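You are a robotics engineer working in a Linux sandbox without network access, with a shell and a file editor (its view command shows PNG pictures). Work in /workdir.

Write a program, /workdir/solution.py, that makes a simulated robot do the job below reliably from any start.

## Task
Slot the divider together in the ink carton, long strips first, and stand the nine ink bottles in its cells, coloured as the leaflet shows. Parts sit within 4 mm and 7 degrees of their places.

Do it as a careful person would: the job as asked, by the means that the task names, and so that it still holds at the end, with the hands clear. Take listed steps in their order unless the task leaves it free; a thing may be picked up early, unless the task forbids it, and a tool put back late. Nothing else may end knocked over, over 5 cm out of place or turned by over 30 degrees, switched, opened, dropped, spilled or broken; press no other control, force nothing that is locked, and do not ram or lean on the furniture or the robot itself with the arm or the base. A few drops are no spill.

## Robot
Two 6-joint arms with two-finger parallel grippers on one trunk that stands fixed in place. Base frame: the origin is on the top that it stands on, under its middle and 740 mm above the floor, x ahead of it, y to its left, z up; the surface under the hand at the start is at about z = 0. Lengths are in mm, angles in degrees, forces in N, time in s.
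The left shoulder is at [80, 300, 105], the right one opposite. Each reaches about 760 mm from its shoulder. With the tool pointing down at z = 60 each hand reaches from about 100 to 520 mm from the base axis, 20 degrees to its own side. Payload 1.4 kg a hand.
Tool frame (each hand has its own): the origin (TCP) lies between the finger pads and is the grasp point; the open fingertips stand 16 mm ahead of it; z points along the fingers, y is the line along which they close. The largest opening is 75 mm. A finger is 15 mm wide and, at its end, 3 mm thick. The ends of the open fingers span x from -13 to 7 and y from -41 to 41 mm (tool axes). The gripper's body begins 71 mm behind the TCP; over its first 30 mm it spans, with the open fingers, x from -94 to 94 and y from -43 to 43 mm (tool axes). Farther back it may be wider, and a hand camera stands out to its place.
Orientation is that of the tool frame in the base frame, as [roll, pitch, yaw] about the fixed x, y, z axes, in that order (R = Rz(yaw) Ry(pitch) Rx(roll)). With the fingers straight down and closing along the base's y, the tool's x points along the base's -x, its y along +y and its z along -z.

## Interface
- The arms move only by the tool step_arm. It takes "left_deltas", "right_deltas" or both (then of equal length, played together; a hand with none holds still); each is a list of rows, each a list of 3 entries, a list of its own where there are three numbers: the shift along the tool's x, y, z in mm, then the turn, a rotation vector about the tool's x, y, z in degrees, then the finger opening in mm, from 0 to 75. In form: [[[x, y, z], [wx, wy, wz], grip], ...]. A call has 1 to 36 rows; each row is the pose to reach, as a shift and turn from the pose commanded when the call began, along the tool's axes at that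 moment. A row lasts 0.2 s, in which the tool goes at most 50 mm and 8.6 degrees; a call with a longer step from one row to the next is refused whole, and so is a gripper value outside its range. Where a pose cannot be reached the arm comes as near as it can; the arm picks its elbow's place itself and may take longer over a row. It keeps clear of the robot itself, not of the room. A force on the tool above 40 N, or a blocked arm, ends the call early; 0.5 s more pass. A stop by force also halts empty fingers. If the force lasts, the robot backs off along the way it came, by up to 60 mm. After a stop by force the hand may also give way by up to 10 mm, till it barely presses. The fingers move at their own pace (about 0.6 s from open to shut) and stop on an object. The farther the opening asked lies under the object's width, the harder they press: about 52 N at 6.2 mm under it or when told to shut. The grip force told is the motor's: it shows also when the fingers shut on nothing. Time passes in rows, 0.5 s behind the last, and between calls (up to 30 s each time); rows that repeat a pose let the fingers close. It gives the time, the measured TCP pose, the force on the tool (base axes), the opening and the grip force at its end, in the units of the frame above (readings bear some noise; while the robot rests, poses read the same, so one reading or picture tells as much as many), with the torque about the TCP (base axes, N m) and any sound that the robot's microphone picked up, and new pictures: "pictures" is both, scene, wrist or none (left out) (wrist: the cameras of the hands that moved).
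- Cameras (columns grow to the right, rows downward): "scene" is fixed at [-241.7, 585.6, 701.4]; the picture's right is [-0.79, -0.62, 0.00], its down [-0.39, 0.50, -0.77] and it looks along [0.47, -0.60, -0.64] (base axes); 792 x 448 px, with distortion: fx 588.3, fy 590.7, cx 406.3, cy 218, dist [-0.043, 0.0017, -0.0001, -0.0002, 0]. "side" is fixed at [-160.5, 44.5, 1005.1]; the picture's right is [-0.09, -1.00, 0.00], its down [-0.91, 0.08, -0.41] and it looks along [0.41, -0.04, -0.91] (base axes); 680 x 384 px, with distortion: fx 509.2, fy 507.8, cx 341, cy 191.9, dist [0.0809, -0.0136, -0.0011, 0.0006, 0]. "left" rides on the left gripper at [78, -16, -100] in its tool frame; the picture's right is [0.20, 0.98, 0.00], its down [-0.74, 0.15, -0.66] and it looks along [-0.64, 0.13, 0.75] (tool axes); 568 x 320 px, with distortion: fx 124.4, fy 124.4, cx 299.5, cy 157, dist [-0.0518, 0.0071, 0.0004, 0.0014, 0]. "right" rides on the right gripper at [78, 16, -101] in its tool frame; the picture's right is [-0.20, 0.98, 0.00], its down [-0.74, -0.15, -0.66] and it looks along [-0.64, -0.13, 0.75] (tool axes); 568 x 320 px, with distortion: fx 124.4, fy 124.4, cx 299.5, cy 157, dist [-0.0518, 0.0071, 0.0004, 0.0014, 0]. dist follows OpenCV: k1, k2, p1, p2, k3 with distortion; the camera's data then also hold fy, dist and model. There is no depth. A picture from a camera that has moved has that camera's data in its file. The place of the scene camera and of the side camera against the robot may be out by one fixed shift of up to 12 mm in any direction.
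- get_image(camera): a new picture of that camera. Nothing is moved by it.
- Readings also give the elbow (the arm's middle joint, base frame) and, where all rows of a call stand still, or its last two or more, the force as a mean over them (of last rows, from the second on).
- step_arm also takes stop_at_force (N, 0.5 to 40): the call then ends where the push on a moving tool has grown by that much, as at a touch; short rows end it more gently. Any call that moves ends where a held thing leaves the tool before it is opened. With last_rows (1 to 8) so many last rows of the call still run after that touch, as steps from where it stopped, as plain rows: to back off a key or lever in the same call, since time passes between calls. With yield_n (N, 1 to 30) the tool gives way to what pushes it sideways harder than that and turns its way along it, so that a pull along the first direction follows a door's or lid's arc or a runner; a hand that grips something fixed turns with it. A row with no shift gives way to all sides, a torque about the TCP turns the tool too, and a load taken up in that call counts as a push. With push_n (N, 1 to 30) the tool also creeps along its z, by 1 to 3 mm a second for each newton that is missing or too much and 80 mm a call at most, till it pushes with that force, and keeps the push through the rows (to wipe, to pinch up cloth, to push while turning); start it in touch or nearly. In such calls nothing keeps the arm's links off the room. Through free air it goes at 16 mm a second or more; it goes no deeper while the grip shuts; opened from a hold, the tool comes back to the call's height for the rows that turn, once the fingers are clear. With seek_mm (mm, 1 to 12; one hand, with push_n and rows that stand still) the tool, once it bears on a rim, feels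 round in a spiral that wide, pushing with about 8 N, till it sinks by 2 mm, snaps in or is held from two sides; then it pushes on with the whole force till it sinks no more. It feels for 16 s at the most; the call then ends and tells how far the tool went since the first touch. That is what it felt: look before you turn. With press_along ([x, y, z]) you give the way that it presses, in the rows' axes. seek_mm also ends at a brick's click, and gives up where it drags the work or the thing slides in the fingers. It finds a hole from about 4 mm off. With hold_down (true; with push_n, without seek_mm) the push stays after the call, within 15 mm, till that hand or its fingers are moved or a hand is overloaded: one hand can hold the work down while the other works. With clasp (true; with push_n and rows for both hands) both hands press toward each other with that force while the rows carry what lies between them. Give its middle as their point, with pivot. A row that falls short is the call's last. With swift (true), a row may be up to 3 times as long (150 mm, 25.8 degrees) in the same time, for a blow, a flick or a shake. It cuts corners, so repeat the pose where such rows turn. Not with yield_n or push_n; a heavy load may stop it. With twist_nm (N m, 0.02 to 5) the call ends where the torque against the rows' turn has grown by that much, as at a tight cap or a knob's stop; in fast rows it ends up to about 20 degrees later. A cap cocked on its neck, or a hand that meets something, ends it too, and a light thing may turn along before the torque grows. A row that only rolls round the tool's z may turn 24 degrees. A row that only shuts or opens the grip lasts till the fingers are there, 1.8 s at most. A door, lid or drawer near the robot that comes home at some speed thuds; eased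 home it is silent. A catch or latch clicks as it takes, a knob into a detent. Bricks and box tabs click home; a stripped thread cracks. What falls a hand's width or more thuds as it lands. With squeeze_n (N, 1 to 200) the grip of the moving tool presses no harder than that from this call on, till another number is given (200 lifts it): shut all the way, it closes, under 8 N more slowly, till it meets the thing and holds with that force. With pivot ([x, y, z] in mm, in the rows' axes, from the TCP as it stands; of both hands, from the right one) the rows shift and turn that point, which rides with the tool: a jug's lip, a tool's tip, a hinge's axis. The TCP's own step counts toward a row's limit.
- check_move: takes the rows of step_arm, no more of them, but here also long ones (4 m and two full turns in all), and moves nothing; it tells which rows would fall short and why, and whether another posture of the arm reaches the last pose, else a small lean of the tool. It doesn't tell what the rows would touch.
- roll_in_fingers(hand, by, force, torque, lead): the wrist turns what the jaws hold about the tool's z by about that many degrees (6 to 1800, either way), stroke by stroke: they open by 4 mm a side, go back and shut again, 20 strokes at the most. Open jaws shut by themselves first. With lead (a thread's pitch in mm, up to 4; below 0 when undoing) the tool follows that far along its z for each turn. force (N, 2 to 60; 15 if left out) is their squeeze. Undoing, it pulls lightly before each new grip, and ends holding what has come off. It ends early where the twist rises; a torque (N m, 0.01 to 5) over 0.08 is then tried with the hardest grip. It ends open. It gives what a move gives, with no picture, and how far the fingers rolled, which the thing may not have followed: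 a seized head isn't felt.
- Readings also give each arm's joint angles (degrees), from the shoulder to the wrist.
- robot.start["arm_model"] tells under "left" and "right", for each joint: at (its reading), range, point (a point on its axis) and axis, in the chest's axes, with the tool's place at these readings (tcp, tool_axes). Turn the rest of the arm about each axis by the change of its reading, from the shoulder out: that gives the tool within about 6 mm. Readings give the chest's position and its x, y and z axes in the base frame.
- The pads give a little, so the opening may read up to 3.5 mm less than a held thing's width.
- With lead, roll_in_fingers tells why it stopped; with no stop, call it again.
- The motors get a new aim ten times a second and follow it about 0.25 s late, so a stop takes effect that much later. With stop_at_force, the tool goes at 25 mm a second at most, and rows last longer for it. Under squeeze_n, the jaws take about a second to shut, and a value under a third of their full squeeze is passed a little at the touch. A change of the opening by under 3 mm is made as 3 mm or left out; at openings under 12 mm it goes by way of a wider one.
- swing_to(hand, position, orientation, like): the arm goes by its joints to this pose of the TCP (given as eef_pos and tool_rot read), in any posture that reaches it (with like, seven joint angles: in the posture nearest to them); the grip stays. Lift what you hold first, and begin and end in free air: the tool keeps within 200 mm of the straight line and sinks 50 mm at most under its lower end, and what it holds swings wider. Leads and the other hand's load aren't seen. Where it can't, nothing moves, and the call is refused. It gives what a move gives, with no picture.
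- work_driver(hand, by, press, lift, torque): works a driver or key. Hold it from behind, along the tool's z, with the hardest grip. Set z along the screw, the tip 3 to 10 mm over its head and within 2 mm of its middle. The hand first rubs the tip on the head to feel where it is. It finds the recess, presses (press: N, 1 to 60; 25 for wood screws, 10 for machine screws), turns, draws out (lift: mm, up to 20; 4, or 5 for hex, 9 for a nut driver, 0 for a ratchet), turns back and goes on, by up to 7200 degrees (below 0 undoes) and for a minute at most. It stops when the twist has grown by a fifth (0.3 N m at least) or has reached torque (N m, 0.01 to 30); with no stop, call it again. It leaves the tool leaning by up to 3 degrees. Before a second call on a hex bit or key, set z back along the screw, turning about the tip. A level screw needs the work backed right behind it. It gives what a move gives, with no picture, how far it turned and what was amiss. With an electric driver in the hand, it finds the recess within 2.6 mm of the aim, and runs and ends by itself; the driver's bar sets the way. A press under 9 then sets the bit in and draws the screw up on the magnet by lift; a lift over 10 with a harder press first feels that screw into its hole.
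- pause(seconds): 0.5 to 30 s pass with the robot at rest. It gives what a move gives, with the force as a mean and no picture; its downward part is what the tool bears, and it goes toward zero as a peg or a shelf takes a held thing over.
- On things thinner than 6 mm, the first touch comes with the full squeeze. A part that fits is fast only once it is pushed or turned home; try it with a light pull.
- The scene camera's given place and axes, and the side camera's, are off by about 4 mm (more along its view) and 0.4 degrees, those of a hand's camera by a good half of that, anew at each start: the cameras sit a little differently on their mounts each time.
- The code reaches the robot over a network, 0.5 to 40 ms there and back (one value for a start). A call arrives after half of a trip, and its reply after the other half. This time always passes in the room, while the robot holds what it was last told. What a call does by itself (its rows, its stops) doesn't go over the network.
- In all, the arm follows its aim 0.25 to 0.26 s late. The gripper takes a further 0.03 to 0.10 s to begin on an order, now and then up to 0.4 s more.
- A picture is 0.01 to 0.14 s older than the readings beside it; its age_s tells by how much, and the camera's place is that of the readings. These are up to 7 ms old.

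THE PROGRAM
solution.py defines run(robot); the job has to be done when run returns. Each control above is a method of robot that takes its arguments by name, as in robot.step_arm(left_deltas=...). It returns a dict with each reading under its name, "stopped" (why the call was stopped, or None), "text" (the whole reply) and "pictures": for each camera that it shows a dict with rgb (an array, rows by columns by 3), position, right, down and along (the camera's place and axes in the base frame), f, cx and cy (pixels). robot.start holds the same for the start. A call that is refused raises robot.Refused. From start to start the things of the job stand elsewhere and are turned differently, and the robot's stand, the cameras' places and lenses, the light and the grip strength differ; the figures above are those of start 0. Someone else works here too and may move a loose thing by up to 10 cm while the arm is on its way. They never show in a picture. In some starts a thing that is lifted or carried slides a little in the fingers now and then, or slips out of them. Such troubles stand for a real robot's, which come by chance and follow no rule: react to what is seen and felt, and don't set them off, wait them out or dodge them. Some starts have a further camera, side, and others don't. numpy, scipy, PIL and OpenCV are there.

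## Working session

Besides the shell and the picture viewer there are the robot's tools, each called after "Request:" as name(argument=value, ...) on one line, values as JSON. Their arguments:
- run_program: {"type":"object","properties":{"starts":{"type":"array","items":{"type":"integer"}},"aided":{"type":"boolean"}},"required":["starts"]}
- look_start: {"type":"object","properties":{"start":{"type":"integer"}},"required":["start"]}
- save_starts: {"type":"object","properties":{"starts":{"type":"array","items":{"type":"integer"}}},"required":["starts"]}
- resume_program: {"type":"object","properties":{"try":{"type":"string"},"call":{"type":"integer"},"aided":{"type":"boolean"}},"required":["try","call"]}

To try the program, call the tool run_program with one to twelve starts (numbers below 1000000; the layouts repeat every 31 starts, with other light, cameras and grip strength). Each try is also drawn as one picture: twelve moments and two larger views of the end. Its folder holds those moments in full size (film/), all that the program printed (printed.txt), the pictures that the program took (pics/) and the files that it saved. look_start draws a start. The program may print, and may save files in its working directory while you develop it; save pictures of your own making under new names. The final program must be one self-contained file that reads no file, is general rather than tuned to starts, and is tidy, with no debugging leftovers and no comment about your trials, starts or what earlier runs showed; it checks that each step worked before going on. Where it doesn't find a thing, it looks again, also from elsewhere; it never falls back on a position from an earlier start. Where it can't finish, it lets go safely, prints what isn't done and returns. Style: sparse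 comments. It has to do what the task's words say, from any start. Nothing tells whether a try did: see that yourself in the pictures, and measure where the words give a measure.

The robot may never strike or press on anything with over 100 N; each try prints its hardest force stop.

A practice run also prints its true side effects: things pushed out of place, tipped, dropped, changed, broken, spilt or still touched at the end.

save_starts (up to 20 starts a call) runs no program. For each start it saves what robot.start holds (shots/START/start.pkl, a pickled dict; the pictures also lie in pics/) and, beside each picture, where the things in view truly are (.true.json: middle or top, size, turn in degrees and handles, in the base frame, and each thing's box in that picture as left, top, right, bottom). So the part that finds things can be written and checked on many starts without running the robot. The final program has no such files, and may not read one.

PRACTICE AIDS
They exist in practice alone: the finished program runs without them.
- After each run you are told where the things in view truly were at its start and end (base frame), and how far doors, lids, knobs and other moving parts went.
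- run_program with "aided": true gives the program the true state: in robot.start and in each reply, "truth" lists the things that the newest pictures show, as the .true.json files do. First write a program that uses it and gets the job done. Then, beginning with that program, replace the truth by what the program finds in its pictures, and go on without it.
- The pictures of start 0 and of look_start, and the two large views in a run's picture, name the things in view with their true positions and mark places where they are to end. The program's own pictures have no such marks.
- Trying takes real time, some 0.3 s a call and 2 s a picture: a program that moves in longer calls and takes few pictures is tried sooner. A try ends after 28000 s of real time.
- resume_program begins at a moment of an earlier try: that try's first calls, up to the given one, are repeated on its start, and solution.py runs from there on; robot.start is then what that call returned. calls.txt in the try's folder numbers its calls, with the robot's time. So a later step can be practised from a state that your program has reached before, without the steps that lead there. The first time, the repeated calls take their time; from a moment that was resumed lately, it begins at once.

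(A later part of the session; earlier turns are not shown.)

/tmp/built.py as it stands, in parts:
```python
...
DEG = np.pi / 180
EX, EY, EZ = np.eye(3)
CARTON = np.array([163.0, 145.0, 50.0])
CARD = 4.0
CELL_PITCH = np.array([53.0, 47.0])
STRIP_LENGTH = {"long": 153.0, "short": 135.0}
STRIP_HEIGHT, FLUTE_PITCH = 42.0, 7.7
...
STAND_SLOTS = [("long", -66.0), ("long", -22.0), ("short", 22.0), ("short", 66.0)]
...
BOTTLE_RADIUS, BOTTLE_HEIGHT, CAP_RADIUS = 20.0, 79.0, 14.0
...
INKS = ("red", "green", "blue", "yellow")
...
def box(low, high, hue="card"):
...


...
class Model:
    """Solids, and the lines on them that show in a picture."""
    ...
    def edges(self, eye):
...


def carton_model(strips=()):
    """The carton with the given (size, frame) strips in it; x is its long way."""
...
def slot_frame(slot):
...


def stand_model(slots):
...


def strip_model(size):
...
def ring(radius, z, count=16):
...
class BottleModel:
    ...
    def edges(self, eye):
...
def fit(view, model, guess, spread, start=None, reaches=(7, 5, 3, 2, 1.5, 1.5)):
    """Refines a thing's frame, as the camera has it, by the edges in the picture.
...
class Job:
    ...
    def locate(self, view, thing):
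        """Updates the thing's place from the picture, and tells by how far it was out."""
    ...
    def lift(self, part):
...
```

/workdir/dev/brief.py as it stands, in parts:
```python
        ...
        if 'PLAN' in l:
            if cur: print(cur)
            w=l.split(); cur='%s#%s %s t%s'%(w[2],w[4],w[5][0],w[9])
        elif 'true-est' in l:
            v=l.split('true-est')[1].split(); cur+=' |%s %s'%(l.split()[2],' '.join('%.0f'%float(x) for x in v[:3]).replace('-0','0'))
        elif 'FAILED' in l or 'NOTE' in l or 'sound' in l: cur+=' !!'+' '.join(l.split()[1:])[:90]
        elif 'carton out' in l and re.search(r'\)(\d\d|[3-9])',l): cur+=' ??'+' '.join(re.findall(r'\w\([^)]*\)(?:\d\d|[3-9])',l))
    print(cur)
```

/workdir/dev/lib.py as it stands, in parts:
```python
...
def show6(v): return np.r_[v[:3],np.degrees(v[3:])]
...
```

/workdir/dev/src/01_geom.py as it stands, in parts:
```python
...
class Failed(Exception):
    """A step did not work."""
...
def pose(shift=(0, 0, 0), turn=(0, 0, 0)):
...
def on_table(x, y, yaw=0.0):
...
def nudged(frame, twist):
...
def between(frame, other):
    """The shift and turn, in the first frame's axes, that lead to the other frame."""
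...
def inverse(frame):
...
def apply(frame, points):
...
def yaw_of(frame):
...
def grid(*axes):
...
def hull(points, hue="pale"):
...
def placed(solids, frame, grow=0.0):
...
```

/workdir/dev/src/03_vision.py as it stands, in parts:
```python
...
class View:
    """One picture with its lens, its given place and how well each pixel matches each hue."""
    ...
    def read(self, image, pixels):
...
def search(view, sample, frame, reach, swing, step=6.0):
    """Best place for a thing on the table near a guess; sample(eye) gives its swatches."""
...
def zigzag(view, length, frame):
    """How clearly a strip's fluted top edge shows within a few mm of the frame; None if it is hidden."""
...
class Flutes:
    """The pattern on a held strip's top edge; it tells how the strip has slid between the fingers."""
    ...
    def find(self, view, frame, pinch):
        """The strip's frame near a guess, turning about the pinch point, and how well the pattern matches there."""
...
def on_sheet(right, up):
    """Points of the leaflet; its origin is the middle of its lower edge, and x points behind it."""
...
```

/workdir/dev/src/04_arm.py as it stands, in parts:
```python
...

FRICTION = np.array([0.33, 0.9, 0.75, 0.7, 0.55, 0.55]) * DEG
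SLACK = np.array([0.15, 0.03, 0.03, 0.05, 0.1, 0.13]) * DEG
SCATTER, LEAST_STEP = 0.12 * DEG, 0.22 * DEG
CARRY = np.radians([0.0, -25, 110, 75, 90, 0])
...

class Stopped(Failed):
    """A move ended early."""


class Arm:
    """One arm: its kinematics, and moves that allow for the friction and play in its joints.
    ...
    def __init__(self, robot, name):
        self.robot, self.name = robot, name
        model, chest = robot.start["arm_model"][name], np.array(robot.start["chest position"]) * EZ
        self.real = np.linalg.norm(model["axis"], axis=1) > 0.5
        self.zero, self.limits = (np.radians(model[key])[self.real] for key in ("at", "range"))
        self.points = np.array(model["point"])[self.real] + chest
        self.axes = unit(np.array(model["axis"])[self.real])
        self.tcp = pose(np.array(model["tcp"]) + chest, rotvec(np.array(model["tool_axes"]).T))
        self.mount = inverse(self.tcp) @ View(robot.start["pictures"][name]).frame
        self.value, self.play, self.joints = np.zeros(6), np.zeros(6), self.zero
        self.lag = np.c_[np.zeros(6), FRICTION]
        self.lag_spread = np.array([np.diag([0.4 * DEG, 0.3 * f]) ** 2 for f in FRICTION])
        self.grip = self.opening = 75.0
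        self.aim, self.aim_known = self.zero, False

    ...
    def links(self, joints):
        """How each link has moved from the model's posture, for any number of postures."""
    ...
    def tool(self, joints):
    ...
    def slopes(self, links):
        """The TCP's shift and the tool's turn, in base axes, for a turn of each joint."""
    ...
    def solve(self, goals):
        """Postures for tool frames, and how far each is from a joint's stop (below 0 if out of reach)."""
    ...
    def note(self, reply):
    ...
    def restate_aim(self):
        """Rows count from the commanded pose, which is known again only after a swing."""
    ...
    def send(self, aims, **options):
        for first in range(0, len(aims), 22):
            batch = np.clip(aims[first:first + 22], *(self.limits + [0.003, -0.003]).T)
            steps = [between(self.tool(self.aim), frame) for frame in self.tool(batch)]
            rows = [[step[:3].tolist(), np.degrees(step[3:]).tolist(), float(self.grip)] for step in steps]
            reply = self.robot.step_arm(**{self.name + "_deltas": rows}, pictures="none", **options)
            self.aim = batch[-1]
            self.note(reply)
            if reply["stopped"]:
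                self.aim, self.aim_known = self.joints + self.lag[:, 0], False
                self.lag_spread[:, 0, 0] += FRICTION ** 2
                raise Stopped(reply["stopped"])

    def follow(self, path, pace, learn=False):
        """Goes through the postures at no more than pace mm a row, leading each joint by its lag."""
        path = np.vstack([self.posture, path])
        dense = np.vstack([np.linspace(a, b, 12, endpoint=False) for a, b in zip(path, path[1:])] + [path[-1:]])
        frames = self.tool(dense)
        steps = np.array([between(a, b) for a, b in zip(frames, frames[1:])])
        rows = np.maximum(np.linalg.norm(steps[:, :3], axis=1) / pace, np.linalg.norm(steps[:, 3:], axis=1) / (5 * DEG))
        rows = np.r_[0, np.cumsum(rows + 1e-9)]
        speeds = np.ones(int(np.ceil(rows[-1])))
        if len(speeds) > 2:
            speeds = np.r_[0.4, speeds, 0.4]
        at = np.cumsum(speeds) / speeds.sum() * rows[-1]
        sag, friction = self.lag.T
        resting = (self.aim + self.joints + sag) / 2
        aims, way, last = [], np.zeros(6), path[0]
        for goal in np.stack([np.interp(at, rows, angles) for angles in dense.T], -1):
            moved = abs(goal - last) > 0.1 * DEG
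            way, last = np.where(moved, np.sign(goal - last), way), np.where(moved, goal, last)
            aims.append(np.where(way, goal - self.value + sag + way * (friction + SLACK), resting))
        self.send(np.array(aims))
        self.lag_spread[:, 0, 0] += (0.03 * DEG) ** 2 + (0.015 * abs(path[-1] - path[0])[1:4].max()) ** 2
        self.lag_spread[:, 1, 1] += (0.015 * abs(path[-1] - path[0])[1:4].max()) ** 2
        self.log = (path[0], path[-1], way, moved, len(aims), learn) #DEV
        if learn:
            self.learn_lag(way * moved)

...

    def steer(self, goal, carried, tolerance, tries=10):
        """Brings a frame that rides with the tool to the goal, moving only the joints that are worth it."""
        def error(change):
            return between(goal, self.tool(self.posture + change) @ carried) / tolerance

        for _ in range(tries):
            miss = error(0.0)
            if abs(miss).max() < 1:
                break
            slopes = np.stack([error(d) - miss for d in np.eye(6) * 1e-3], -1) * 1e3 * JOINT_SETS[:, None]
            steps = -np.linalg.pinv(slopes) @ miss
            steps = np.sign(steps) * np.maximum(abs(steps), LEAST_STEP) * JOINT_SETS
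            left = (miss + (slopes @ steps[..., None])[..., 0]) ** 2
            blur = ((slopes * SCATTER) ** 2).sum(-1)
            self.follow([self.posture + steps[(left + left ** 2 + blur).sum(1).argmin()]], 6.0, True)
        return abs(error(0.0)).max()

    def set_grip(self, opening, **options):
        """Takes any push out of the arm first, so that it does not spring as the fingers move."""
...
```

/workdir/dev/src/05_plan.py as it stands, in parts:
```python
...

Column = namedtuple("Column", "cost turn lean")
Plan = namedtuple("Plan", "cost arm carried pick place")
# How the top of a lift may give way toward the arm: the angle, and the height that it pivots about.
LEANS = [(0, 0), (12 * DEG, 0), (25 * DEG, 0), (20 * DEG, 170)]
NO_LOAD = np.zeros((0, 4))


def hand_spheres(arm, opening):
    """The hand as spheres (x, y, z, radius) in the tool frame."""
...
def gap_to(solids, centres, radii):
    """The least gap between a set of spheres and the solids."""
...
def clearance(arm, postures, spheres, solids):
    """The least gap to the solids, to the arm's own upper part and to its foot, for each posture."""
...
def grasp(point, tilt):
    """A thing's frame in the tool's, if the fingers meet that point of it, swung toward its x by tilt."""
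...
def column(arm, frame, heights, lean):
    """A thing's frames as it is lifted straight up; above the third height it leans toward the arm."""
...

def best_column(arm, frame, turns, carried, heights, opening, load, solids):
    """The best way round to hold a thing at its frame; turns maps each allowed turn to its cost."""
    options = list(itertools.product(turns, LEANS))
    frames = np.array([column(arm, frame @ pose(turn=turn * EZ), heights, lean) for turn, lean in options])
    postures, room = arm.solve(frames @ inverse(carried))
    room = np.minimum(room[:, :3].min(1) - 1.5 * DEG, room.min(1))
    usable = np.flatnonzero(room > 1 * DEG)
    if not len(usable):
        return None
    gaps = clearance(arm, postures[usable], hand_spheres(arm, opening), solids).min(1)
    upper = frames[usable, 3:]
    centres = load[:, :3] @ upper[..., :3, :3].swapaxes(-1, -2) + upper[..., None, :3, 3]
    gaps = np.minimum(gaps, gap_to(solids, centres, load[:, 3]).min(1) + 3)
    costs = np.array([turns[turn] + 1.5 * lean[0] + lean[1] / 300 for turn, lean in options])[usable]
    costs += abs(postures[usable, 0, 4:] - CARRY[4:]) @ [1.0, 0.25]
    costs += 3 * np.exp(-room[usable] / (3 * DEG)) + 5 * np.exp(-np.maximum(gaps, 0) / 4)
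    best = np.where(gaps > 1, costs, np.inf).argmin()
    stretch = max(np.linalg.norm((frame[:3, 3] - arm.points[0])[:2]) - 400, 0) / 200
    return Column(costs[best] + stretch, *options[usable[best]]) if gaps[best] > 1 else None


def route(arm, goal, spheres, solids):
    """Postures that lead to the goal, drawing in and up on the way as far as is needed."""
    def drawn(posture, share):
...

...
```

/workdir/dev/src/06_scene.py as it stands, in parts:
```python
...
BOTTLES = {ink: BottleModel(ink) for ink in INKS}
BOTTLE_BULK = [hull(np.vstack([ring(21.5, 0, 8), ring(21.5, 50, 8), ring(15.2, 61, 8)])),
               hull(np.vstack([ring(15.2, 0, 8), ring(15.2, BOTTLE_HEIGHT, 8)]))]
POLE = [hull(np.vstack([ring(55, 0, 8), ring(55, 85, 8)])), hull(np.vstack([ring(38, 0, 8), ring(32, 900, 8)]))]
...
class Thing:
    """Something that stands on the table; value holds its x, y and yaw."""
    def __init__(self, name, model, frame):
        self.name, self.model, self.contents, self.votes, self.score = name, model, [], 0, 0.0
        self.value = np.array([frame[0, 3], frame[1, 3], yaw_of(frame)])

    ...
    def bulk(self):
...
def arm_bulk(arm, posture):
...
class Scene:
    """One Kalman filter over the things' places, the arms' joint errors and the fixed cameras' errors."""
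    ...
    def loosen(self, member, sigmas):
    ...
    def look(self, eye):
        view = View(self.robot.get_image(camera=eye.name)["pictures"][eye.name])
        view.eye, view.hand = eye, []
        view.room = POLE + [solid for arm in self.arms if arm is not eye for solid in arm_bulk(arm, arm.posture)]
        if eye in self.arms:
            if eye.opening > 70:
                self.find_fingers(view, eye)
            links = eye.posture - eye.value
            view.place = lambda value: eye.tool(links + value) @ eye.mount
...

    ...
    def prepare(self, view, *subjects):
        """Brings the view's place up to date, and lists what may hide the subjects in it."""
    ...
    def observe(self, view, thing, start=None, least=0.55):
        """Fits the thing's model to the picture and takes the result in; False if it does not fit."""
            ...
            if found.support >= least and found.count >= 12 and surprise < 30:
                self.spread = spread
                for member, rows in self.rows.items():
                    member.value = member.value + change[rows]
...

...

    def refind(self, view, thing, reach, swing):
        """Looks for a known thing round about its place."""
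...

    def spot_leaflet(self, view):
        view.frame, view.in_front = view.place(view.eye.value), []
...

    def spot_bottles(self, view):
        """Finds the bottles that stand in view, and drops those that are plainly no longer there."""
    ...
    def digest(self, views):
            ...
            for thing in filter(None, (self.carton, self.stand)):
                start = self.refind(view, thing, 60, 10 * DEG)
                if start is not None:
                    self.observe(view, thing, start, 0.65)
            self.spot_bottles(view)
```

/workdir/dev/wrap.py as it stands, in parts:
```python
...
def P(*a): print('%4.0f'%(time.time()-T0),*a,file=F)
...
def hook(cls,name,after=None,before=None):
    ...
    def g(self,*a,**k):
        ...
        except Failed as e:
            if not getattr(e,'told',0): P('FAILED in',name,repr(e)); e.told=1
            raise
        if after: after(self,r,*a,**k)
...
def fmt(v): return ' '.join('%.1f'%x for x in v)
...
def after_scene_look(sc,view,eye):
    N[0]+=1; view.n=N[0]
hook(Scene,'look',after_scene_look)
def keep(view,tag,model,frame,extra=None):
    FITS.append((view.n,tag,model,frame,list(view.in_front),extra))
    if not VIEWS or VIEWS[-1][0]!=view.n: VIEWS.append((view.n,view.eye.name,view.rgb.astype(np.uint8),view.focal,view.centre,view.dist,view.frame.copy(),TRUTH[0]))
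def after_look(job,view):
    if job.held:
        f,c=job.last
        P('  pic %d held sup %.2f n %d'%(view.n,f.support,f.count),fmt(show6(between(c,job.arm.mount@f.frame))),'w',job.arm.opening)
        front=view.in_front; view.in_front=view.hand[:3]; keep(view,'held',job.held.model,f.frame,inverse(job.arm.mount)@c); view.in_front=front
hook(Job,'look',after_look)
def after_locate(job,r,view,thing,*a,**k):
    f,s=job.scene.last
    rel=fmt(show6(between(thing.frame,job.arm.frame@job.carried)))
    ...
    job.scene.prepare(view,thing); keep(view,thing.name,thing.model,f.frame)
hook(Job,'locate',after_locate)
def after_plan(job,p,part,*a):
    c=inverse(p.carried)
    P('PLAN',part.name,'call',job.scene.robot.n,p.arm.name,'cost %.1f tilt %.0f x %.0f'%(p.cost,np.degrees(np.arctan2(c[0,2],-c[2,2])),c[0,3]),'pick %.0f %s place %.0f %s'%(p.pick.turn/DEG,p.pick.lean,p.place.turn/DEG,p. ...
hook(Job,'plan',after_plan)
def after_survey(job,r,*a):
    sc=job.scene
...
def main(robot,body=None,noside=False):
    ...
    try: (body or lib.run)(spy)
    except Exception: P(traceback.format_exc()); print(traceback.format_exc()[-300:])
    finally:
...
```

```bash
cd /workdir/dev; python3 - <<'E'
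p='src/04_arm.py'; s=open(p).read()
s=s.replace("""FRICTION = np.array([0.33, 0.9, 0.75, 0.7, 0.55, 0.55]) * DEG
""","""# How far a joint trails its aim: a fixed part, and a part for each mm of the hand's lever.
FRICTION = np.array([0.36, 0.2, 0.85, 0.75, 0.8, 0.8]) * DEG
LOAD_FRICTION = np.array([0, 0.0026, 0, 0.003, 0, 0]) * DEG
""").replace("SCATTER, LEAST_STEP = 0.12 * DEG, 0.22 * DEG","SCATTER, LEAST_STEP = 0.2 * DEG, 0.25 * DEG")
s=s.replace("""        self.lag = np.c_[np.zeros(6), FRICTION]
        self.lag_spread = np.array([np.diag([0.4 * DEG, 0.3 * f]) ** 2 for f in FRICTION])
""","""        self.lag = np.c_[np.zeros(6), np.ones(6)]
        self.lag_spread = np.tile(np.diag([0.2 * DEG, 0.15]) ** 2, (6, 1, 1))
""")
s=s.replace("""            self.aim = batch[-1]
            self.note(reply)
            if reply["stopped"]:
                self.aim, self.aim_known = self.joints + self.lag[:, 0], False
                self.lag_spread[:, 0, 0] += FRICTION ** 2
                raise Stopped(reply["stopped"])
""","""            self.aim = batch[-1]
            self.note(reply)
            if reply["stopped"]:
                self.aim, self.aim_known = self.joints, False
                raise Failed(reply["stopped"])
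            if abs(self.aim - self.joints).max() > 5 * DEG:
                self.aim_known = False
                raise Failed("the %s arm is held back" % self.name)
""")
s=s.replace('''class Stopped(Failed):
    """A move ended early."""


''','')
a=s.index("        sag, friction = self.lag.T"); b=s.index("    def steer(")
s=s[:a]+'''        sag, gain = self.lag.T
        resting = (self.aim + self.joints + sag) / 2
        aims, way, last = [], np.zeros(6), path[0]
        for goal in np.stack([np.interp(at, rows, angles) for angles in dense.T], -1):
            friction = FRICTION + LOAD_FRICTION * abs(self.slopes(self.links(goal))[2])
            moved = abs(goal - last) > 0.1 * DEG
            way, last = np.where(moved, np.sign(goal - last), way), np.where(moved, goal, last)
            aims.append(np.where(way, goal - self.value + sag + way * (gain * friction + SLACK), resting))
        self.send(np.array(aims))
        self.lag_spread[:, 0, 0] += (0.04 * DEG) ** 2 + min(0.02 * abs(path[-1] - path[0])[:4].max(), 0.2 * DEG) ** 2
        self.log = (path[0], path[-1], way, moved, len(aims), learn) #DEV
        if learn:
            self.learn_lag(way * moved * friction)

    def learn_lag(self, friction):
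        for k in np.flatnonzero(friction):
            share, spread = np.array([1.0, friction[k]]), self.lag_spread[k]
            gain = spread @ share / (share @ spread @ share + SCATTER ** 2)
            self.lag[k] += gain * np.clip(self.aim[k] - self.joints[k] - share @ self.lag[k], -3 * SCATTER, 3 * SCATTER)
            self.lag_spread[k] = spread - np.outer(gain, share @ spread)

'''+s[b:]
s=s.replace("def steer(self, goal, carried, tolerance, tries=10):","def steer(self, goal, carried, tolerance, tries=8, learn=True):").replace("6.0, True)","6.0, learn)")
s=s.replace("np.linalg.norm(steps[:, 3:], axis=1) / (5 * DEG))","np.linalg.norm(steps[:, 3:], axis=1) / turn)").replace("        rows = np.maximum(np.linalg.norm(steps[:, :3]","        turn = np.clip(pace / 2, 2, 6) * DEG\n        rows = np.maximum(np.linalg.norm(steps[:, :3]")
open(p,'w').write(s)

p='src/05_plan.py'; s=open(p).read()
s=s.replace('''Column = namedtuple("Column", "cost turn lean")
Plan = namedtuple("Plan", "cost arm carried pick place")
''','')
s=s.replace("NO_LOAD = np.zeros((0, 4))\n","")
a=s.index("def best_column("); b=s.index("def route(")
s=s[:a]+'''def rate(arm, frames, carried, opening, load, solids):
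    """The cost of each run of frames, infinite where the arm cannot hold a thing so.

    The first three frames of a run are close work and need more room; the load must be clear in the rest.
    """
    postures, room = arm.solve(frames @ inverse(carried))
    room = np.minimum(room[:, :3].min(1) - 1.5 * DEG, room.min(1))
    costs, usable = np.full(len(frames), np.inf), np.flatnonzero(room > 1 * DEG)
    if len(usable):
        gaps = clearance(arm, postures[usable], hand_spheres(arm, opening), solids).min(1)
        upper = frames[usable, 3:]
        if upper.size:
            centres = load[:, :3] @ upper[..., :3, :3].swapaxes(-1, -2) + upper[..., None, :3, 3]
            gaps = np.minimum(gaps, gap_to(solids, centres, load[:, 3]).min(1) + 3)
        strain = abs(postures[usable, 0, 4:] - CARRY[4:]) @ [1.0, 0.25] + 3 * np.exp(-room[usable] / (3 * DEG))
        costs[usable] = np.where(gaps > 1, strain + 5 * np.exp(-np.maximum(gaps, 0) / 4), np.inf)
    return costs


def best_columns(arm, seats, heights, *hold):
    """For each of a thing's frames, the cheapest way to lift it from there, and that cost."""
    frames = np.array([[column(arm, seat, heights, lean) for lean in LEANS] for seat in seats])
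    costs = rate(arm, frames.reshape(-1, len(heights), 4, 4), *hold).reshape(len(seats), -1)
    costs += [1.5 * angle + height / 300 for angle, height in LEANS]
    stretch = max(np.linalg.norm((seats[0][:3, 3] - arm.points[0])[:2]) - 400, 0) / 200
    return frames[np.arange(len(seats)), costs.argmin(1)], costs.min(1) + stretch


'''+s[b:]
open(p,'w').write(s)

p='src/06_scene.py'; s=open(p).read()
s=s.replace('''        view = View(self.robot.get_image(camera=eye.name)["pictures"][eye.name])
''','''        reply = self.robot.get_image(camera=eye.name)
        view = View(reply["pictures"][eye.name])
''').replace('''        if eye in self.arms:
            if eye.opening > 70:''','''        if eye in self.arms:
            eye.opening = reply.get(eye.name + "_grip_width", eye.opening)
            self.reply = reply #DEV
            if eye.opening > 70:''')
a=s.index("    def refind("); b=s.index("    def spot_leaflet(")
s=s[:a]+'''    def locate(self, view, thing, reaches=(0, 25, 120)):
        """Looks for a known thing in ever wider rounds about its place, and takes it in if it is there."""
        for reach in reaches:
            start, score = None, 1.0
            if reach:
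                self.prepare(view, thing)
                swing = reach / 3 * DEG * (thing.name not in INKS)
                start, score = search(view, functools.partial(swatches, thing.model), thing.frame, reach, swing)
            if score > 0.5 and self.observe(view, thing, start, 0.7 if thing is self.carton else 0.55):
                return True
        return False

'''+s[b:]
s=s.replace('''                start = self.refind(view, thing, 60, 10 * DEG)
                if start is not None:
                    self.observe(view, thing, start, 0.65)
''','''                self.locate(view, thing, (120 if thing.lost else 60,))
''')
s=s.replace("self.name, self.model, self.contents, self.votes, self.score = name, model, [], 0, 0.0","self.name, self.model, self.contents = name, model, []\n        self.votes, self.score, self.lost = 0, 0.0, False")
s=s.replace("                self.spread = spread\n","                self.spread, thing.lost = spread, False\n")
open(p,'w').write(s)
E
cat > src/07_job.py <<'E'

# ---------------------------------------------------------------- how the parts are handled

STRIP_SEATS = ([pose((0, side * CELL_PITCH[1] / 2, CARD + STRIP_HEIGHT / 2)) for side in (-1, 1)]
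               + [pose((side * CELL_PITCH[0] / 2, 0, CARD + STRIP_HEIGHT / 2), 90 * DEG * EZ) for side in (-1, 1)])
CELLS = [pose((*(CELL_PITCH * [k % 3 - 1, 1 - k // 3]), CARD)) for k in range(9)]
PARKED = CARRY - 25 * DEG * np.eye(6)[0]
FAR = np.radians([0.0, -12, 85, 75, 90, 0])
OUTLOOKS = [[(CARRY, 25, 0), (CARRY, 70, 0)], [(FAR, 50, 70), (FAR, 10, -70), (FAR, 0, 70)]]
Part = namedtuple("Part", "kind holder seat")
Lift = namedtuple("Lift", "cost holder frames entry")
Plan = namedtuple("Plan", "cost arm carried part pick place")


def limits(shift, turn):
    return np.r_[np.broadcast_to(shift, 3), np.broadcast_to(turn, 3) * DEG]


def tilt_cost(tilt):
    return 0.012 * abs(tilt - 15) + 0.4 * (tilt > 35)


class Entry:
    """A slanted way into a tight seat: one edge of the part dips in first, on the side that way points to."""

    def __init__(self, kind, seat, way):
        self.seat, self.way = seat, way
        self.edges = [seat[:3, 3] * [1, 1, 0] + sign * way * kind.span / 2 + CARD * EZ for sign in (1, -1)]
        self.sides = np.array([CARTON[2] - CARD if abs(edge @ way) > 60 else STRIP_HEIGHT for edge in self.edges])
        self.angle = np.arcsin(kind.rise(*self.sides) / kind.span)
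        self.dipped = self.sides[0] - kind.dip
        self.touch = kind.play - kind.dip * np.tan(self.angle)

    def frame(self, out, up, share=0.0):
        """The part with its first edge out toward the side and up from the floor, and a share of the slant."""
        edge, turn = self.edges[0], np.cross(EZ, self.way) * self.angle * share
        return pose(edge + out * self.way + up * EZ, turn) @ pose(-edge) @ self.seat

    def heights(self, frame):
        return apply(frame @ inverse(self.seat), self.edges)[:, 2] - CARD


class Strip:
    width, squeeze, wide, ajar, play = CARD, 18.0, 28.0, 20.0, 1.0
    pick_heights, place_heights = [0, 22, 45, 65, 85], [0, 30, 60, 75, 90]
    turns = np.array([0, np.pi])
    grasps = [(tilt_cost(tilt) + 0.5 * bool(x), grasp((x - 5 + tilt / 4, 0, 13), tilt * DEG))
              for tilt in (-25, -12, 0, 10, 20, 30, 40, 48) for x in (0, -48, 48)]

    def __init__(self, size):
        self.size, self.name, self.model, self.span = size, size + " strip", strip_model(size), STRIP_LENGTH[size]
        self.load = np.c_[grid(np.linspace(-1, 1, 7) * (self.span / 2 - 4), [0], [-17, 17]), np.full(14, 4.0)]
        self.dip = 6.5 if size == "long" else 5.0

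    def rise(self, near, far):
        """A short strip slants more, so that it stays above the long ones while it goes to the wall."""
        return 14.0 if self.size == "long" else 22.0

    def entries(self, seat):
        return [(0.0, Entry(self, seat, sign * seat[:3, 0])) for sign in (-1, 1)]


class Bottle:
    width, squeeze, wide, ajar, play = 2 * CAP_RADIUS, 45.0, 50.0, 36.0, 1.5
    pick_heights, place_heights = [0, 20, 40, 66, 92], [0, 27, 54, 73, 92]
    turns = np.arange(24) * 15 * DEG
    grasps = [(tilt_cost(tilt), grasp((0, 0, 70), tilt * DEG)) for tilt in (-12, 0, 12, 22, 32, 42, 50)]
    load = np.c_[np.vstack([ring(12, 7, 8), ring(12, 40, 8)]), np.full(16, 8.0)]
    span, dip = 2 * BOTTLE_RADIUS, 4.5

    def __init__(self, ink):
        self.ink, self.name, self.model = ink, ink + " bottle", BOTTLES[ink]

    def rise(self, near, far):
        return max(8.5 + far - near, 5.5)

    def entries(self, seat):
        """The cells are tight along y only, and they are filled from +y on."""
        options = [Entry(self, seat, way) for way in (-EY, EY)]
        return [((20 + 10 * (entry.way[1] > 0)) * entry.angle ** 2 + 0.4 * seat[1, 0] ** 2, entry) for entry in options]


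# ---------------------------------------------------------------- the job

class Job:
    def __init__(self, robot):
        self.scene = Scene(robot)
        self.slots, self.strips, self.chart = [0, 1, 2, 3], [], None
        self.arm, self.held, self.carried, self.flutes = None, None, None, None
        self.way_out, self.stale = [], True

    # ---- getting about

    def obstacles(self, arm, without=None):
        scene = self.scene
        right = min([-300] + [thing.value[1] for thing in scene.things]) - 200
        solids = POLE + [box((-900, -1500, -100), (1500, 1500, 0)), box((-900, -1500, 0), (-130, 1500, 1500)),
                         box((-900, -1500, 0), (1500, right, 1500))]
        if scene.leaflet is not None:
            sheet = on_sheet([-900, 215], [-5, 300])
            solids += placed([hull(np.vstack([sheet, sheet * [0, 1, 1] + 300 * EX])),
                              box((170, -1500, 0), (900, 1500, 1500))], scene.leaflet)
        solids += [solid for other in scene.arms if other is not arm for solid in arm_bulk(other, PARKED)]
        if without and without is scene.stand:
            solids += placed(stand_model(self.slots[1:]).solids, without.frame)
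        return solids + [solid for thing in scene.things if thing is not without for solid in thing.bulk()]

    def travel(self, posture):
        arm = self.arm
        spheres = hand_spheres(arm, arm.opening)
        if self.held:
            spheres = np.vstack([spheres, np.c_[apply(self.carried, self.held.load[:, :3]), self.held.load[:, 3]]])
        arm.follow(route(arm, posture, spheres, self.obstacles(arm)), 30.0, True)

    def use(self, arm):
        if self.arm not in (None, arm):
            self.travel(PARKED)
        self.arm = arm

    def postures(self, holder, frames):
        postures, room = self.arm.solve(holder.frame @ np.asarray(frames) @ inverse(self.carried))
        if room.min() < -1 * DEG:
            raise Failed("the place is out of the %s arm's reach" % self.arm.name)
        return postures

    def glide(self, holder, frames, pace, learn=True):
        self.arm.follow(self.postures(holder, frames), pace, learn)

    def steer(self, holder, frame, shift, turn, **options):
        return self.arm.steer(holder.frame @ frame, self.carried, limits(shift, turn), **options)

    def approach(self, lift):
        """Goes to the top of a lift, looks about, and notes the way back out of it."""
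        self.travel(self.postures(lift.holder, lift.frames[-1:])[0])
        view = self.check(lift.holder, 15)
        self.scene.spot_bottles(view)
        self.way_out = self.postures(lift.holder, lift.frames)

    def withdraw(self):
        """Rises straight up at first, then along the lift that the hand came down."""
        arm, way, self.way_out = self.arm, self.way_out, []
        heights = [arm.tool(posture)[2, 3] - arm.frame[2, 3] for posture in way]
        above = [k for k, height in enumerate(heights) if height > 10]
        if above:
            posture, room = arm.solve(pose(heights[above[0]] * EZ) @ arm.frame)
            arm.follow([posture if room > 0 else way[above[0]]], 7.0)
        if above[1:]:
            arm.follow(way[above[1:]], 15.0, arm.aim_known)

    # ---- looking

    def survey(self):
        """Looks over the table from more and more places, till all that is needed has been found."""
        scene = self.scene
        if self.arm:
            self.travel(PARKED)
        for arm in scene.arms:
            arm.follow([np.r_[arm.posture[0], CARRY[1:]], PARKED], 35.0)
        views = [scene.look(eye) for eye in scene.cameras + scene.arms]
        for outlooks in OUTLOOKS:
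            for arm in scene.arms:
                for posture, heading, roll in outlooks:
                    goal = posture + np.radians([heading, 0, 0, 0, 0, roll])
                    arm.follow([np.r_[arm.posture[0], CARRY[1:5], arm.posture[5]], goal], 35.0, True)
                    views.append(scene.look(arm))
                arm.follow([np.r_[arm.posture[0], CARRY[1:]], PARKED], 35.0, True)
            scene.digest(views)
            views = []
            self.chart, clearness = (scene.charts.most_common(1) or [((), 0)])[0]
            found = scene.carton and scene.stand and not scene.carton.lost and not scene.stand.lost
            if found and clearness > 1 and not self.missing():
                break
        if not (found and self.chart):
            raise Failed("the carton, the stand or the leaflet is nowhere to be seen")
        self.stale = False

    def missing(self):
        wanted = Counter(self.chart[len(self.scene.carton.contents) // len(BOTTLE_BULK):])
        return wanted - Counter(bottle.name for bottle in self.scene.bottles)

    def look(self):
        """A picture from the working hand, which also tells how the part now sits between the fingers."""
        arm, kind, scene = self.arm, self.held, self.scene
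        view = scene.look(arm)
        if kind:
            if arm.opening < 0.5 * kind.width:
                raise Failed("the %s has slipped out" % kind.name)
            guess = inverse(arm.mount) @ self.carried
            if isinstance(kind, Strip):
                view.in_front = view.hand + placed(scene.carton.model.solids[:4], inverse(view.frame) @ scene.carton.frame, 1.0)
                self.flutes = self.flutes or Flutes(view, kind.span, guess)
                frame, match = self.flutes.find(view, guess, apply(inverse(self.carried), 8 * EZ))
            else:
                view.in_front = view.hand
                spread = np.diag(limits((2, 0.7, 3), (0.7, 3, 0.01)) ** 2)
                frame, _, match, _ = fit(view, kind.model, guess, spread)
            self.last = match, self.carried, frame #DEV
            if match > 0.55:
                self.carried = arm.mount @ frame
            view.hand = view.hand + placed(kind.model.solids, inverse(arm.mount) @ self.carried, 2.0)
        return view

    def check(self, thing, leeway):
        """Measures where the thing stands before the hand; fails if that is not as expected."""
        scene, view = self.scene, self.look()
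        before = inverse(view.frame) @ thing.frame
        scene.loosen(thing, [1.0, 1.0, 0.5 * DEG])
        if not scene.locate(view, thing):
            thing.lost = self.stale = True
            if thing.name in INKS:
                scene.things.remove(thing)
            raise Failed("the %s is no longer there" % thing.name)
        self.out = np.linalg.norm(between(before, inverse(view.frame) @ thing.frame) * [1, 1, 1, 0, 0, 60]) #DEV
        if np.linalg.norm(between(before, inverse(view.frame) @ thing.frame) * [1, 1, 1, 0, 0, 60]) > leeway:
            raise Failed("the %s has moved" % thing.name)
        return view

    # ---- planning

    def plan_pick(self, arm, part, carried, solids):
        kind, frame = part.kind, part.holder.frame
        seats = [frame @ part.seat @ pose(turn=turn * EZ) for turn in kind.turns]
        frames, costs = best_columns(arm, seats, kind.pick_heights, carried, kind.wide, kind.load, solids)
        return Lift(costs.min(), part.holder, inverse(frame) @ frames[costs.argmin()], None)

    def plan_place(self, arm, kind, target, carried, solids):
        carton, hold = self.scene.carton, (carried, kind.ajar, kind.load, solids)
        seats = [target @ pose(turn=turn * EZ) for turn in kind.turns]
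        frames, costs = best_columns(arm, carton.frame @ seats, kind.place_heights, *hold)
        options = [(costs[k] + cost, k, entry) for k in np.flatnonzero(costs < np.inf) for cost, entry in kind.entries(seats[k])]
        if not options:
            return Lift(np.inf, carton, None, None)
        slanted = [[entry.frame(out, entry.dipped + up, 1) for out, up in [(1, 0), (-5, 10)]] for _, _, entry in options]
        totals = 0.5 * rate(arm, carton.frame @ np.array(slanted), *hold) + [option[0] for option in options]
        _, k, entry = options[totals.argmin()]
        return Lift(totals.min(), carton, inverse(carton.frame) @ frames[k], entry)

    def plan(self, part, target):
        """The best arm and grasp that take the part from where it is to its seat; None if there is none."""
        best, least = None, np.inf
        for arm in self.scene.arms:
            solids = self.obstacles(arm, part.holder)
            for cost, carried in sorted(part.kind.grasps, key=lambda option: option[0]):
                cost += 0.2 * (arm is not self.arm)
                pick = cost < least and self.plan_pick(arm, part, carried, solids)
                place = pick and cost + pick.cost < least and self.plan_place(arm, part.kind, target, carried, solids)
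                if place and cost + pick.cost + place.cost < least:
                    least = cost + pick.cost + place.cost
                    best = Plan(least, arm, carried, part, pick, place)
        return best

    def choose(self, kind, target):
        scene = self.scene
        if isinstance(kind, Strip):
            parts = [Part(kind, scene.stand, slot_frame(slot)) for slot in self.slots[:1] if slot == len(self.strips)]
        else:
            parts = [Part(kind, bottle, np.eye(4)) for bottle in scene.bottles if bottle.name == kind.ink]
            parts.sort(key=lambda part: np.linalg.norm((part.holder.value - scene.carton.value)[:2]) - 2000 * min(part.holder.score, 0.8))
        plans = []
        for part in parts:
            plans += filter(None, [self.plan(part, target)])
            if plans and plans[-1].cost < 4:
                break
        if not plans:
            self.stale = True
            raise Failed("no %s is in sight and in reach" % kind.name)
        return min(plans, key=lambda plan: plan.cost)

    # ---- taking and placing

    def take(self, plan):
        arm, kind, holder, frames = plan.arm, plan.part.kind, plan.part.holder, plan.pick.frames
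        self.use(arm)
        self.carried, arm.grip = plan.carried, kind.wide
        self.approach(plan.pick)
        if rate(arm, holder.frame @ frames[None], self.carried, kind.wide - 4, kind.load, self.obstacles(arm, holder))[0] == np.inf:
            raise Failed("the way to the %s is no longer free" % kind.name)
        self.glide(holder, frames[-2:0:-1], 15.0)
        self.check(holder, 8)
        self.steer(holder, frames[1], 3.0, 2.0)
        self.glide(holder, frames[:1], 8.0)
        self.check(holder, 5)
        self.steer(holder, frames[0], (1.5, 1.0, 1.3), (1, 1.5, 1.2))
        self.way_out = self.postures(holder, frames)
        away = between(self.carried, inverse(arm.frame) @ holder.frame @ frames[0])
        arm.set_grip(0.0, squeeze_n=kind.squeeze)
        if not max(kind.width - 4.5, 1.5) < arm.opening < kind.width + 2:
            raise Failed("the %s is not between the fingers" % kind.name)
        self.held, self.carried, self.flutes = kind, nudged(self.carried, away * [1, 0, 1, 0, 1, 0]), None
        if holder is self.scene.stand:
            holder.model = stand_model(self.slots[1:])
            self.slots.pop(0)
            self.look()
        else:
            self.scene.things.remove(holder)
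        self.withdraw()

    def insert(self, place):
        """Dips one edge of the part in, lays it against the side there, levels it and lowers it to the floor."""
        arm, kind, carton, entry = self.arm, self.held, place.holder, place.entry

        def heights():
            return entry.heights(inverse(carton.frame) @ arm.frame @ self.carried)

        self.approach(place)
        over = entry.frame(entry.touch - 5, entry.sides[0] + 6, 1)
        self.glide(carton, [*place.frames[-2:-1], over], 10.0)
        self.check(carton, 8)
        self.steer(carton, over, (1.5, 1.5, 2.5), 1.2)
        self.glide(carton, [entry.frame(entry.touch - 4.5, entry.dipped + 1, 1)], 4.0)
        self.steer(carton, entry.frame(entry.touch - 4, entry.dipped, 1), (2, 1.5, 1.3), 1.5)
        self.steer(carton, entry.frame(entry.touch + 0.8, entry.dipped, 1), (1.2, 1.2, 1.6), 2.0, tries=3, learn=False)
        self.glide(carton, [entry.frame(kind.play + 2, entry.dipped - 2), entry.frame(kind.play + 1.5, 30)], 3.0, False)
        self.check(carton, 12)
        if (heights() > entry.sides - 3).any():
            raise Failed("the %s has caught on an edge" % kind.name)
        if isinstance(kind, Strip):
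            up = 5 if kind.size == "long" else 25
            self.glide(carton, [entry.frame(0, up)], 5.0, False)
            self.check(carton, 8)
            self.steer(carton, entry.frame(0, up), (2, 1.0, 2.5), (1, 1.2, 0.8), tries=4, learn=False)
        for _ in range(3):
            self.glide(carton, [entry.frame(0, -1.5)], 4.0, False)
            if heights().mean() < 1.5:
                break
        self.look()
        if heights().mean() > 3.5:
            raise Failed("the %s does not go down" % kind.name)

    def let_go(self, opening):
        self.held = None
        self.arm.set_grip(opening)

    def recover(self):
        arm = self.arm
        if arm:
            if self.held and arm.opening < 0.5 * self.held.width:
                self.held, self.stale = None, True
            if not self.held and arm.grip == 0:
                self.let_go(Bottle.ajar)
            self.withdraw()
        for arm in self.scene.arms:
            if not arm.aim_known:
                arm.restate_aim()
        if self.stale:
            self.survey()

    def put(self, kind, target):
        """Brings a part of this kind to its seat, starting over from wherever a try goes wrong."""
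        for attempt in range(1, 9):
            try:
                self.recover()
                if self.held:
                    place = self.plan_place(self.arm, kind, target, self.carried, self.obstacles(self.arm))
                    if place.cost == np.inf:
                        raise Failed("the %s cannot reach its seat" % kind.name)
                else:
                    plan = self.choose(kind, target)
                    self.take(plan)
                    place = plan.place
                self.insert(place)
                return
            except Failed as trouble:
                NOTE(trouble) #DEV
                if attempt == 8 or 'left the tool' in str(trouble) or 'slipped' in str(trouble): #DEV
                    raise

    def confirm_strips(self, view):
        scene = self.scene
        scene.prepare(view, scene.carton)
        frame = inverse(view.frame) @ scene.carton.frame
        view.in_front += placed(scene.carton.model.solids[:4], frame, 1.0)
        return [zigzag(view, STRIP_LENGTH[size], frame @ seat) or 0 for size, seat in self.strips]

    def confirm_bottle(self, view, kind, cell):
        scene = self.scene
        scene.prepare(view)
        guess = inverse(view.frame) @ scene.carton.frame @ cell
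        found = fit(view, kind.model, guess, np.diag(limits((3, 2, 4), (1, 1, 0.01)) ** 2))
        return found.support, found.count, between(guess, found.frame)[:3]

    def work(self):
        scene = self.scene
        for (size, _), seat in zip(STAND_SLOTS, STRIP_SEATS):
            self.put(Strip(size), seat)
            self.let_go(Strip.ajar)
            self.strips.append((size, seat))
            scene.carton.model = carton_model(self.strips)
            self.withdraw()
            CHECK(self.confirm_strips(self.check(scene.carton, 20)))
        for ink, cell in zip(self.chart, CELLS):
            self.put(Bottle(ink), cell)
            self.let_go(Bottle.ajar)
            self.withdraw()
            CHECK(*self.confirm_bottle(self.check(scene.carton, 20), Bottle(ink), cell))
            scene.carton.contents += placed(BOTTLE_BULK, cell)
        self.travel(PARKED)


def run(robot):
    Job(robot).work()
E
python3 - <<'E'
p='/workdir/dev/wrap.py'; s=open(p).read()
s=s.replace("""        f,c=job.last
        P('  pic %d held sup %.2f n %d'%(view.n,f.support,f.count),fmt(show6(between(c,job.arm.mount@f.frame))),'w',job.arm.opening)
        front=view.in_front; view.in_front=view.hand[:3]; keep(view,'held',job.held.model,f.frame,inverse(job.arm.mount)@c); view.in_front=front""",
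"""        m,c,fr=job.last; d=show6(between(c,job.arm.mount@fr))
        P('  pic %d held %.2f'%(view.n,m),fmt(d),'w',job.arm.opening,'SLID' if abs(d).max()>2.5 or m<0.6 else '')
        front=view.in_front; view.in_front=view.hand[:3]; keep(view,'held',job.held.model,fr,inverse(job.arm.mount)@c); view.in_front=front
    else: keep(view,'none',Model(),np.eye(4)) if 0 else None""")
s=s.replace("def after_locate(job,r,view,thing,*a,**k):\n","def after_locate(job,view,thing,*a,**k):\n    r=job.out\n").replace("hook(Job,'locate',after_locate)","hook(Job,'check',after_locate)")
s=s.replace("def after_plan(job,p,part,*a):\n    c=inverse(p.carried)","def after_plan(job,p,kind,*a):\n    c=inverse(p.carried)")
a=s.index("    P('PLAN'"); b=s.index("def after_survey")
s=s[:a]+"""    P('PLAN',kind.name.split()[0],'call',job.scene.robot.n,p.arm.name,'cost %.1f tilt %.0f x %.0f'%(p.cost,np.degrees(np.arctan2(c[0,2],-c[2,2])),c[0,3]),'pick %.0f place %.0f'%(yaw_of(p.pick.frames[0])/DEG,yaw_of(p.place.frames[0])/DEG),'way',p.place.entry.way.round(),'angle %.0f'%(p.place.entry.angle/DEG))
hook(Job,'choose',after_plan)
lib.NOTE=lambda t:P('NOTE',t)
lib.CHECK=lambda *a:P('CHECK',fmt(np.hstack(a)*([10] if len(a)==1 else [10,1,1,1,1])))
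"""+s[b:]
s=s.replace("""    N[0]+=1; view.n=N[0]
""","""    N[0]+=1; view.n=N[0]; VIEWS.append((view.n,view.eye.name,view.rgb.astype(np.uint8),view.focal,view.centre,view.dist,view.frame.copy(),TRUTH[0]))
""").replace("""    if not VIEWS or VIEWS[-1][0]!=view.n: VIEWS.append((view.n,view.eye.name,view.rgb.astype(np.uint8),view.focal,view.centre,view.dist,view.frame.copy(),TRUTH[0]))\n""","")
s=s.replace("if not getattr(e,'told',0): P('FAILED in',name,repr(e)); e.told=1\n","pass\n").replace("print(traceback.format_exc()[-300:])","print(traceback.format_exc().strip().split('\\n')[-1][:200])")
open(p,'w').write(s)
p='/workdir/dev/brief.py'; s=open(p).read()
s=s.replace("""            v=l.split('true-est')[1].split(); cur+=' |%s %s'%(l.split()[2],' '.join('%.0f'%float(x) for x in v[:3]).replace('-0','0'))
""","""            v=l.split('true-est')[1].split()
            if max(abs(float(x)) for x in v[:3])>2.5: cur+=' |%s %s'%(l.split()[2],' '.join('%.0f'%float(x) for x in v[:3]).replace('-0','0'))
        elif 'SLID' in l: cur+=' {'+' '.join(l.split()[2:-3])+'}'
        elif 'CHECK' in l: cur+=' ['+' '.join('%.0f'%float(x) for x in l.split()[2:]).replace('-0','0')+']'
""").replace("            if cur: print(cur)\n            w=l.split(); cur='%s#%s %s t%s'%(w[2],w[4],w[5][0],w[9])","            w=l.split(); cur+='  %s#%s%s'%(w[2][0].upper(),w[4],w[5][0])")
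s=s.replace("'FAILED' in l or","'Error' in l or 'Failed:' in l or").replace("[:90]","[:70]")
open(p,'w').write(s)
E
cat > ptest.py <<'E'
from lib import *
from common import load
import types,time,sys,pickle
leaf=pickle.load(open('leaf.pkl','rb'))
def setup(s):
    d,t=load(s); job=Job(types.SimpleNamespace(start=d)); sc=job.scene
    c=[x for x in t if x['name']=='ink carton'][0]; sc.carton=Thing('carton',carton_model(),on_table(*c['centre'][:2],c['yaw']*DEG))
    L=[x for x in t if 'long' in x['name']]; Sh=[x for x in t if 'short' in x['name']]
    a=np.mean([x['centre'] for x in L],0); b=np.mean([x['centre'] for x in Sh],0)
    sc.stand=Thing('stand',stand_model(range(4)),on_table(*((a+b)/2)[:2],np.arctan2(*(b-a)[1::-1])-np.pi/2))
    sc.things=[sc.carton,sc.stand]+[Thing(k:=x['name'].split()[0],BOTTLES[k],on_table(*x['centre'][:2])) for x in t if 'bottle' in x['name']]
    sc.leaflet=leaf[s%31][0]; job.chart='blue green red green yellow green red green blue'.split()
    return job
def desc(p): return '%s%2.0f%s/%.1f'%(p.arm.name[0],np.degrees(np.arccos(-p.carried[2,2])),'*' if p.place.entry.angle>14*DEG else '',p.cost)
if __name__=='__main__':
  for s in map(int,sys.argv[1:]):
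    job=setup(s); sc=job.scene; t0=time.time(); row=[]
    for (size,_),seat in zip(STAND_SLOTS,STRIP_SEATS):
        try: p=job.choose(Strip(size),seat); row.append(desc(p)); job.arm=p.arm
        except Failed: row.append('NONE')
        job.slots.pop(0); sc.stand.model=stand_model(job.slots); job.strips.append((size,seat)); sc.carton.model=carton_model(job.strips)
    for ink,cell in zip(job.chart,CELLS):
        try: p=job.choose(Bottle(ink),cell); row.append(desc(p)); job.arm=p.arm; sc.things.remove(p.part.holder)
        except Failed: row.append('NONE')
        sc.carton.contents+=placed(BOTTLE_BULK,cell)
    if 'NONE' in row or max(float(r.split('/')[1]) for r in row)>6: print(s,' '.join(row),'%.0fs'%(time.time()-t0),flush=True)
E
(python3 ptest.py $(seq 0 2 30) > /tmp/a.txt 2>&1 &  python3 ptest.py $(seq 1 2 30) > /tmp/b.txt 2>&1; wait); cat /tmp/a.txt /tmp/b.txt
```

```text
0 l10/1.5 l10/1.2 l20/2.5 l20/2.6 l32/1.9 l12/1.2 l22/1.5 r32/2.7 r22/2.2 r22/2.8 r12/6.8 r22/1.3 r22/1.3 15s
18 l20/1.6 r20/1.5 r20/2.6 r20/3.0 r32/1.9 r22/1.3 r12/1.5 r12/2.0 r12/3.6 r22/2.5 r22/1.3 r 0/6.1 l32/2.7 17s
25 r10/1.8 r10/1.0 r30/1.4 r30/1.7 r22/1.3 r12/1.4 r12/1.3 r22/2.2 r32/2.6 r22/2.0 r 0*/8.5 r22/1.4 r42/3.6 14s
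```

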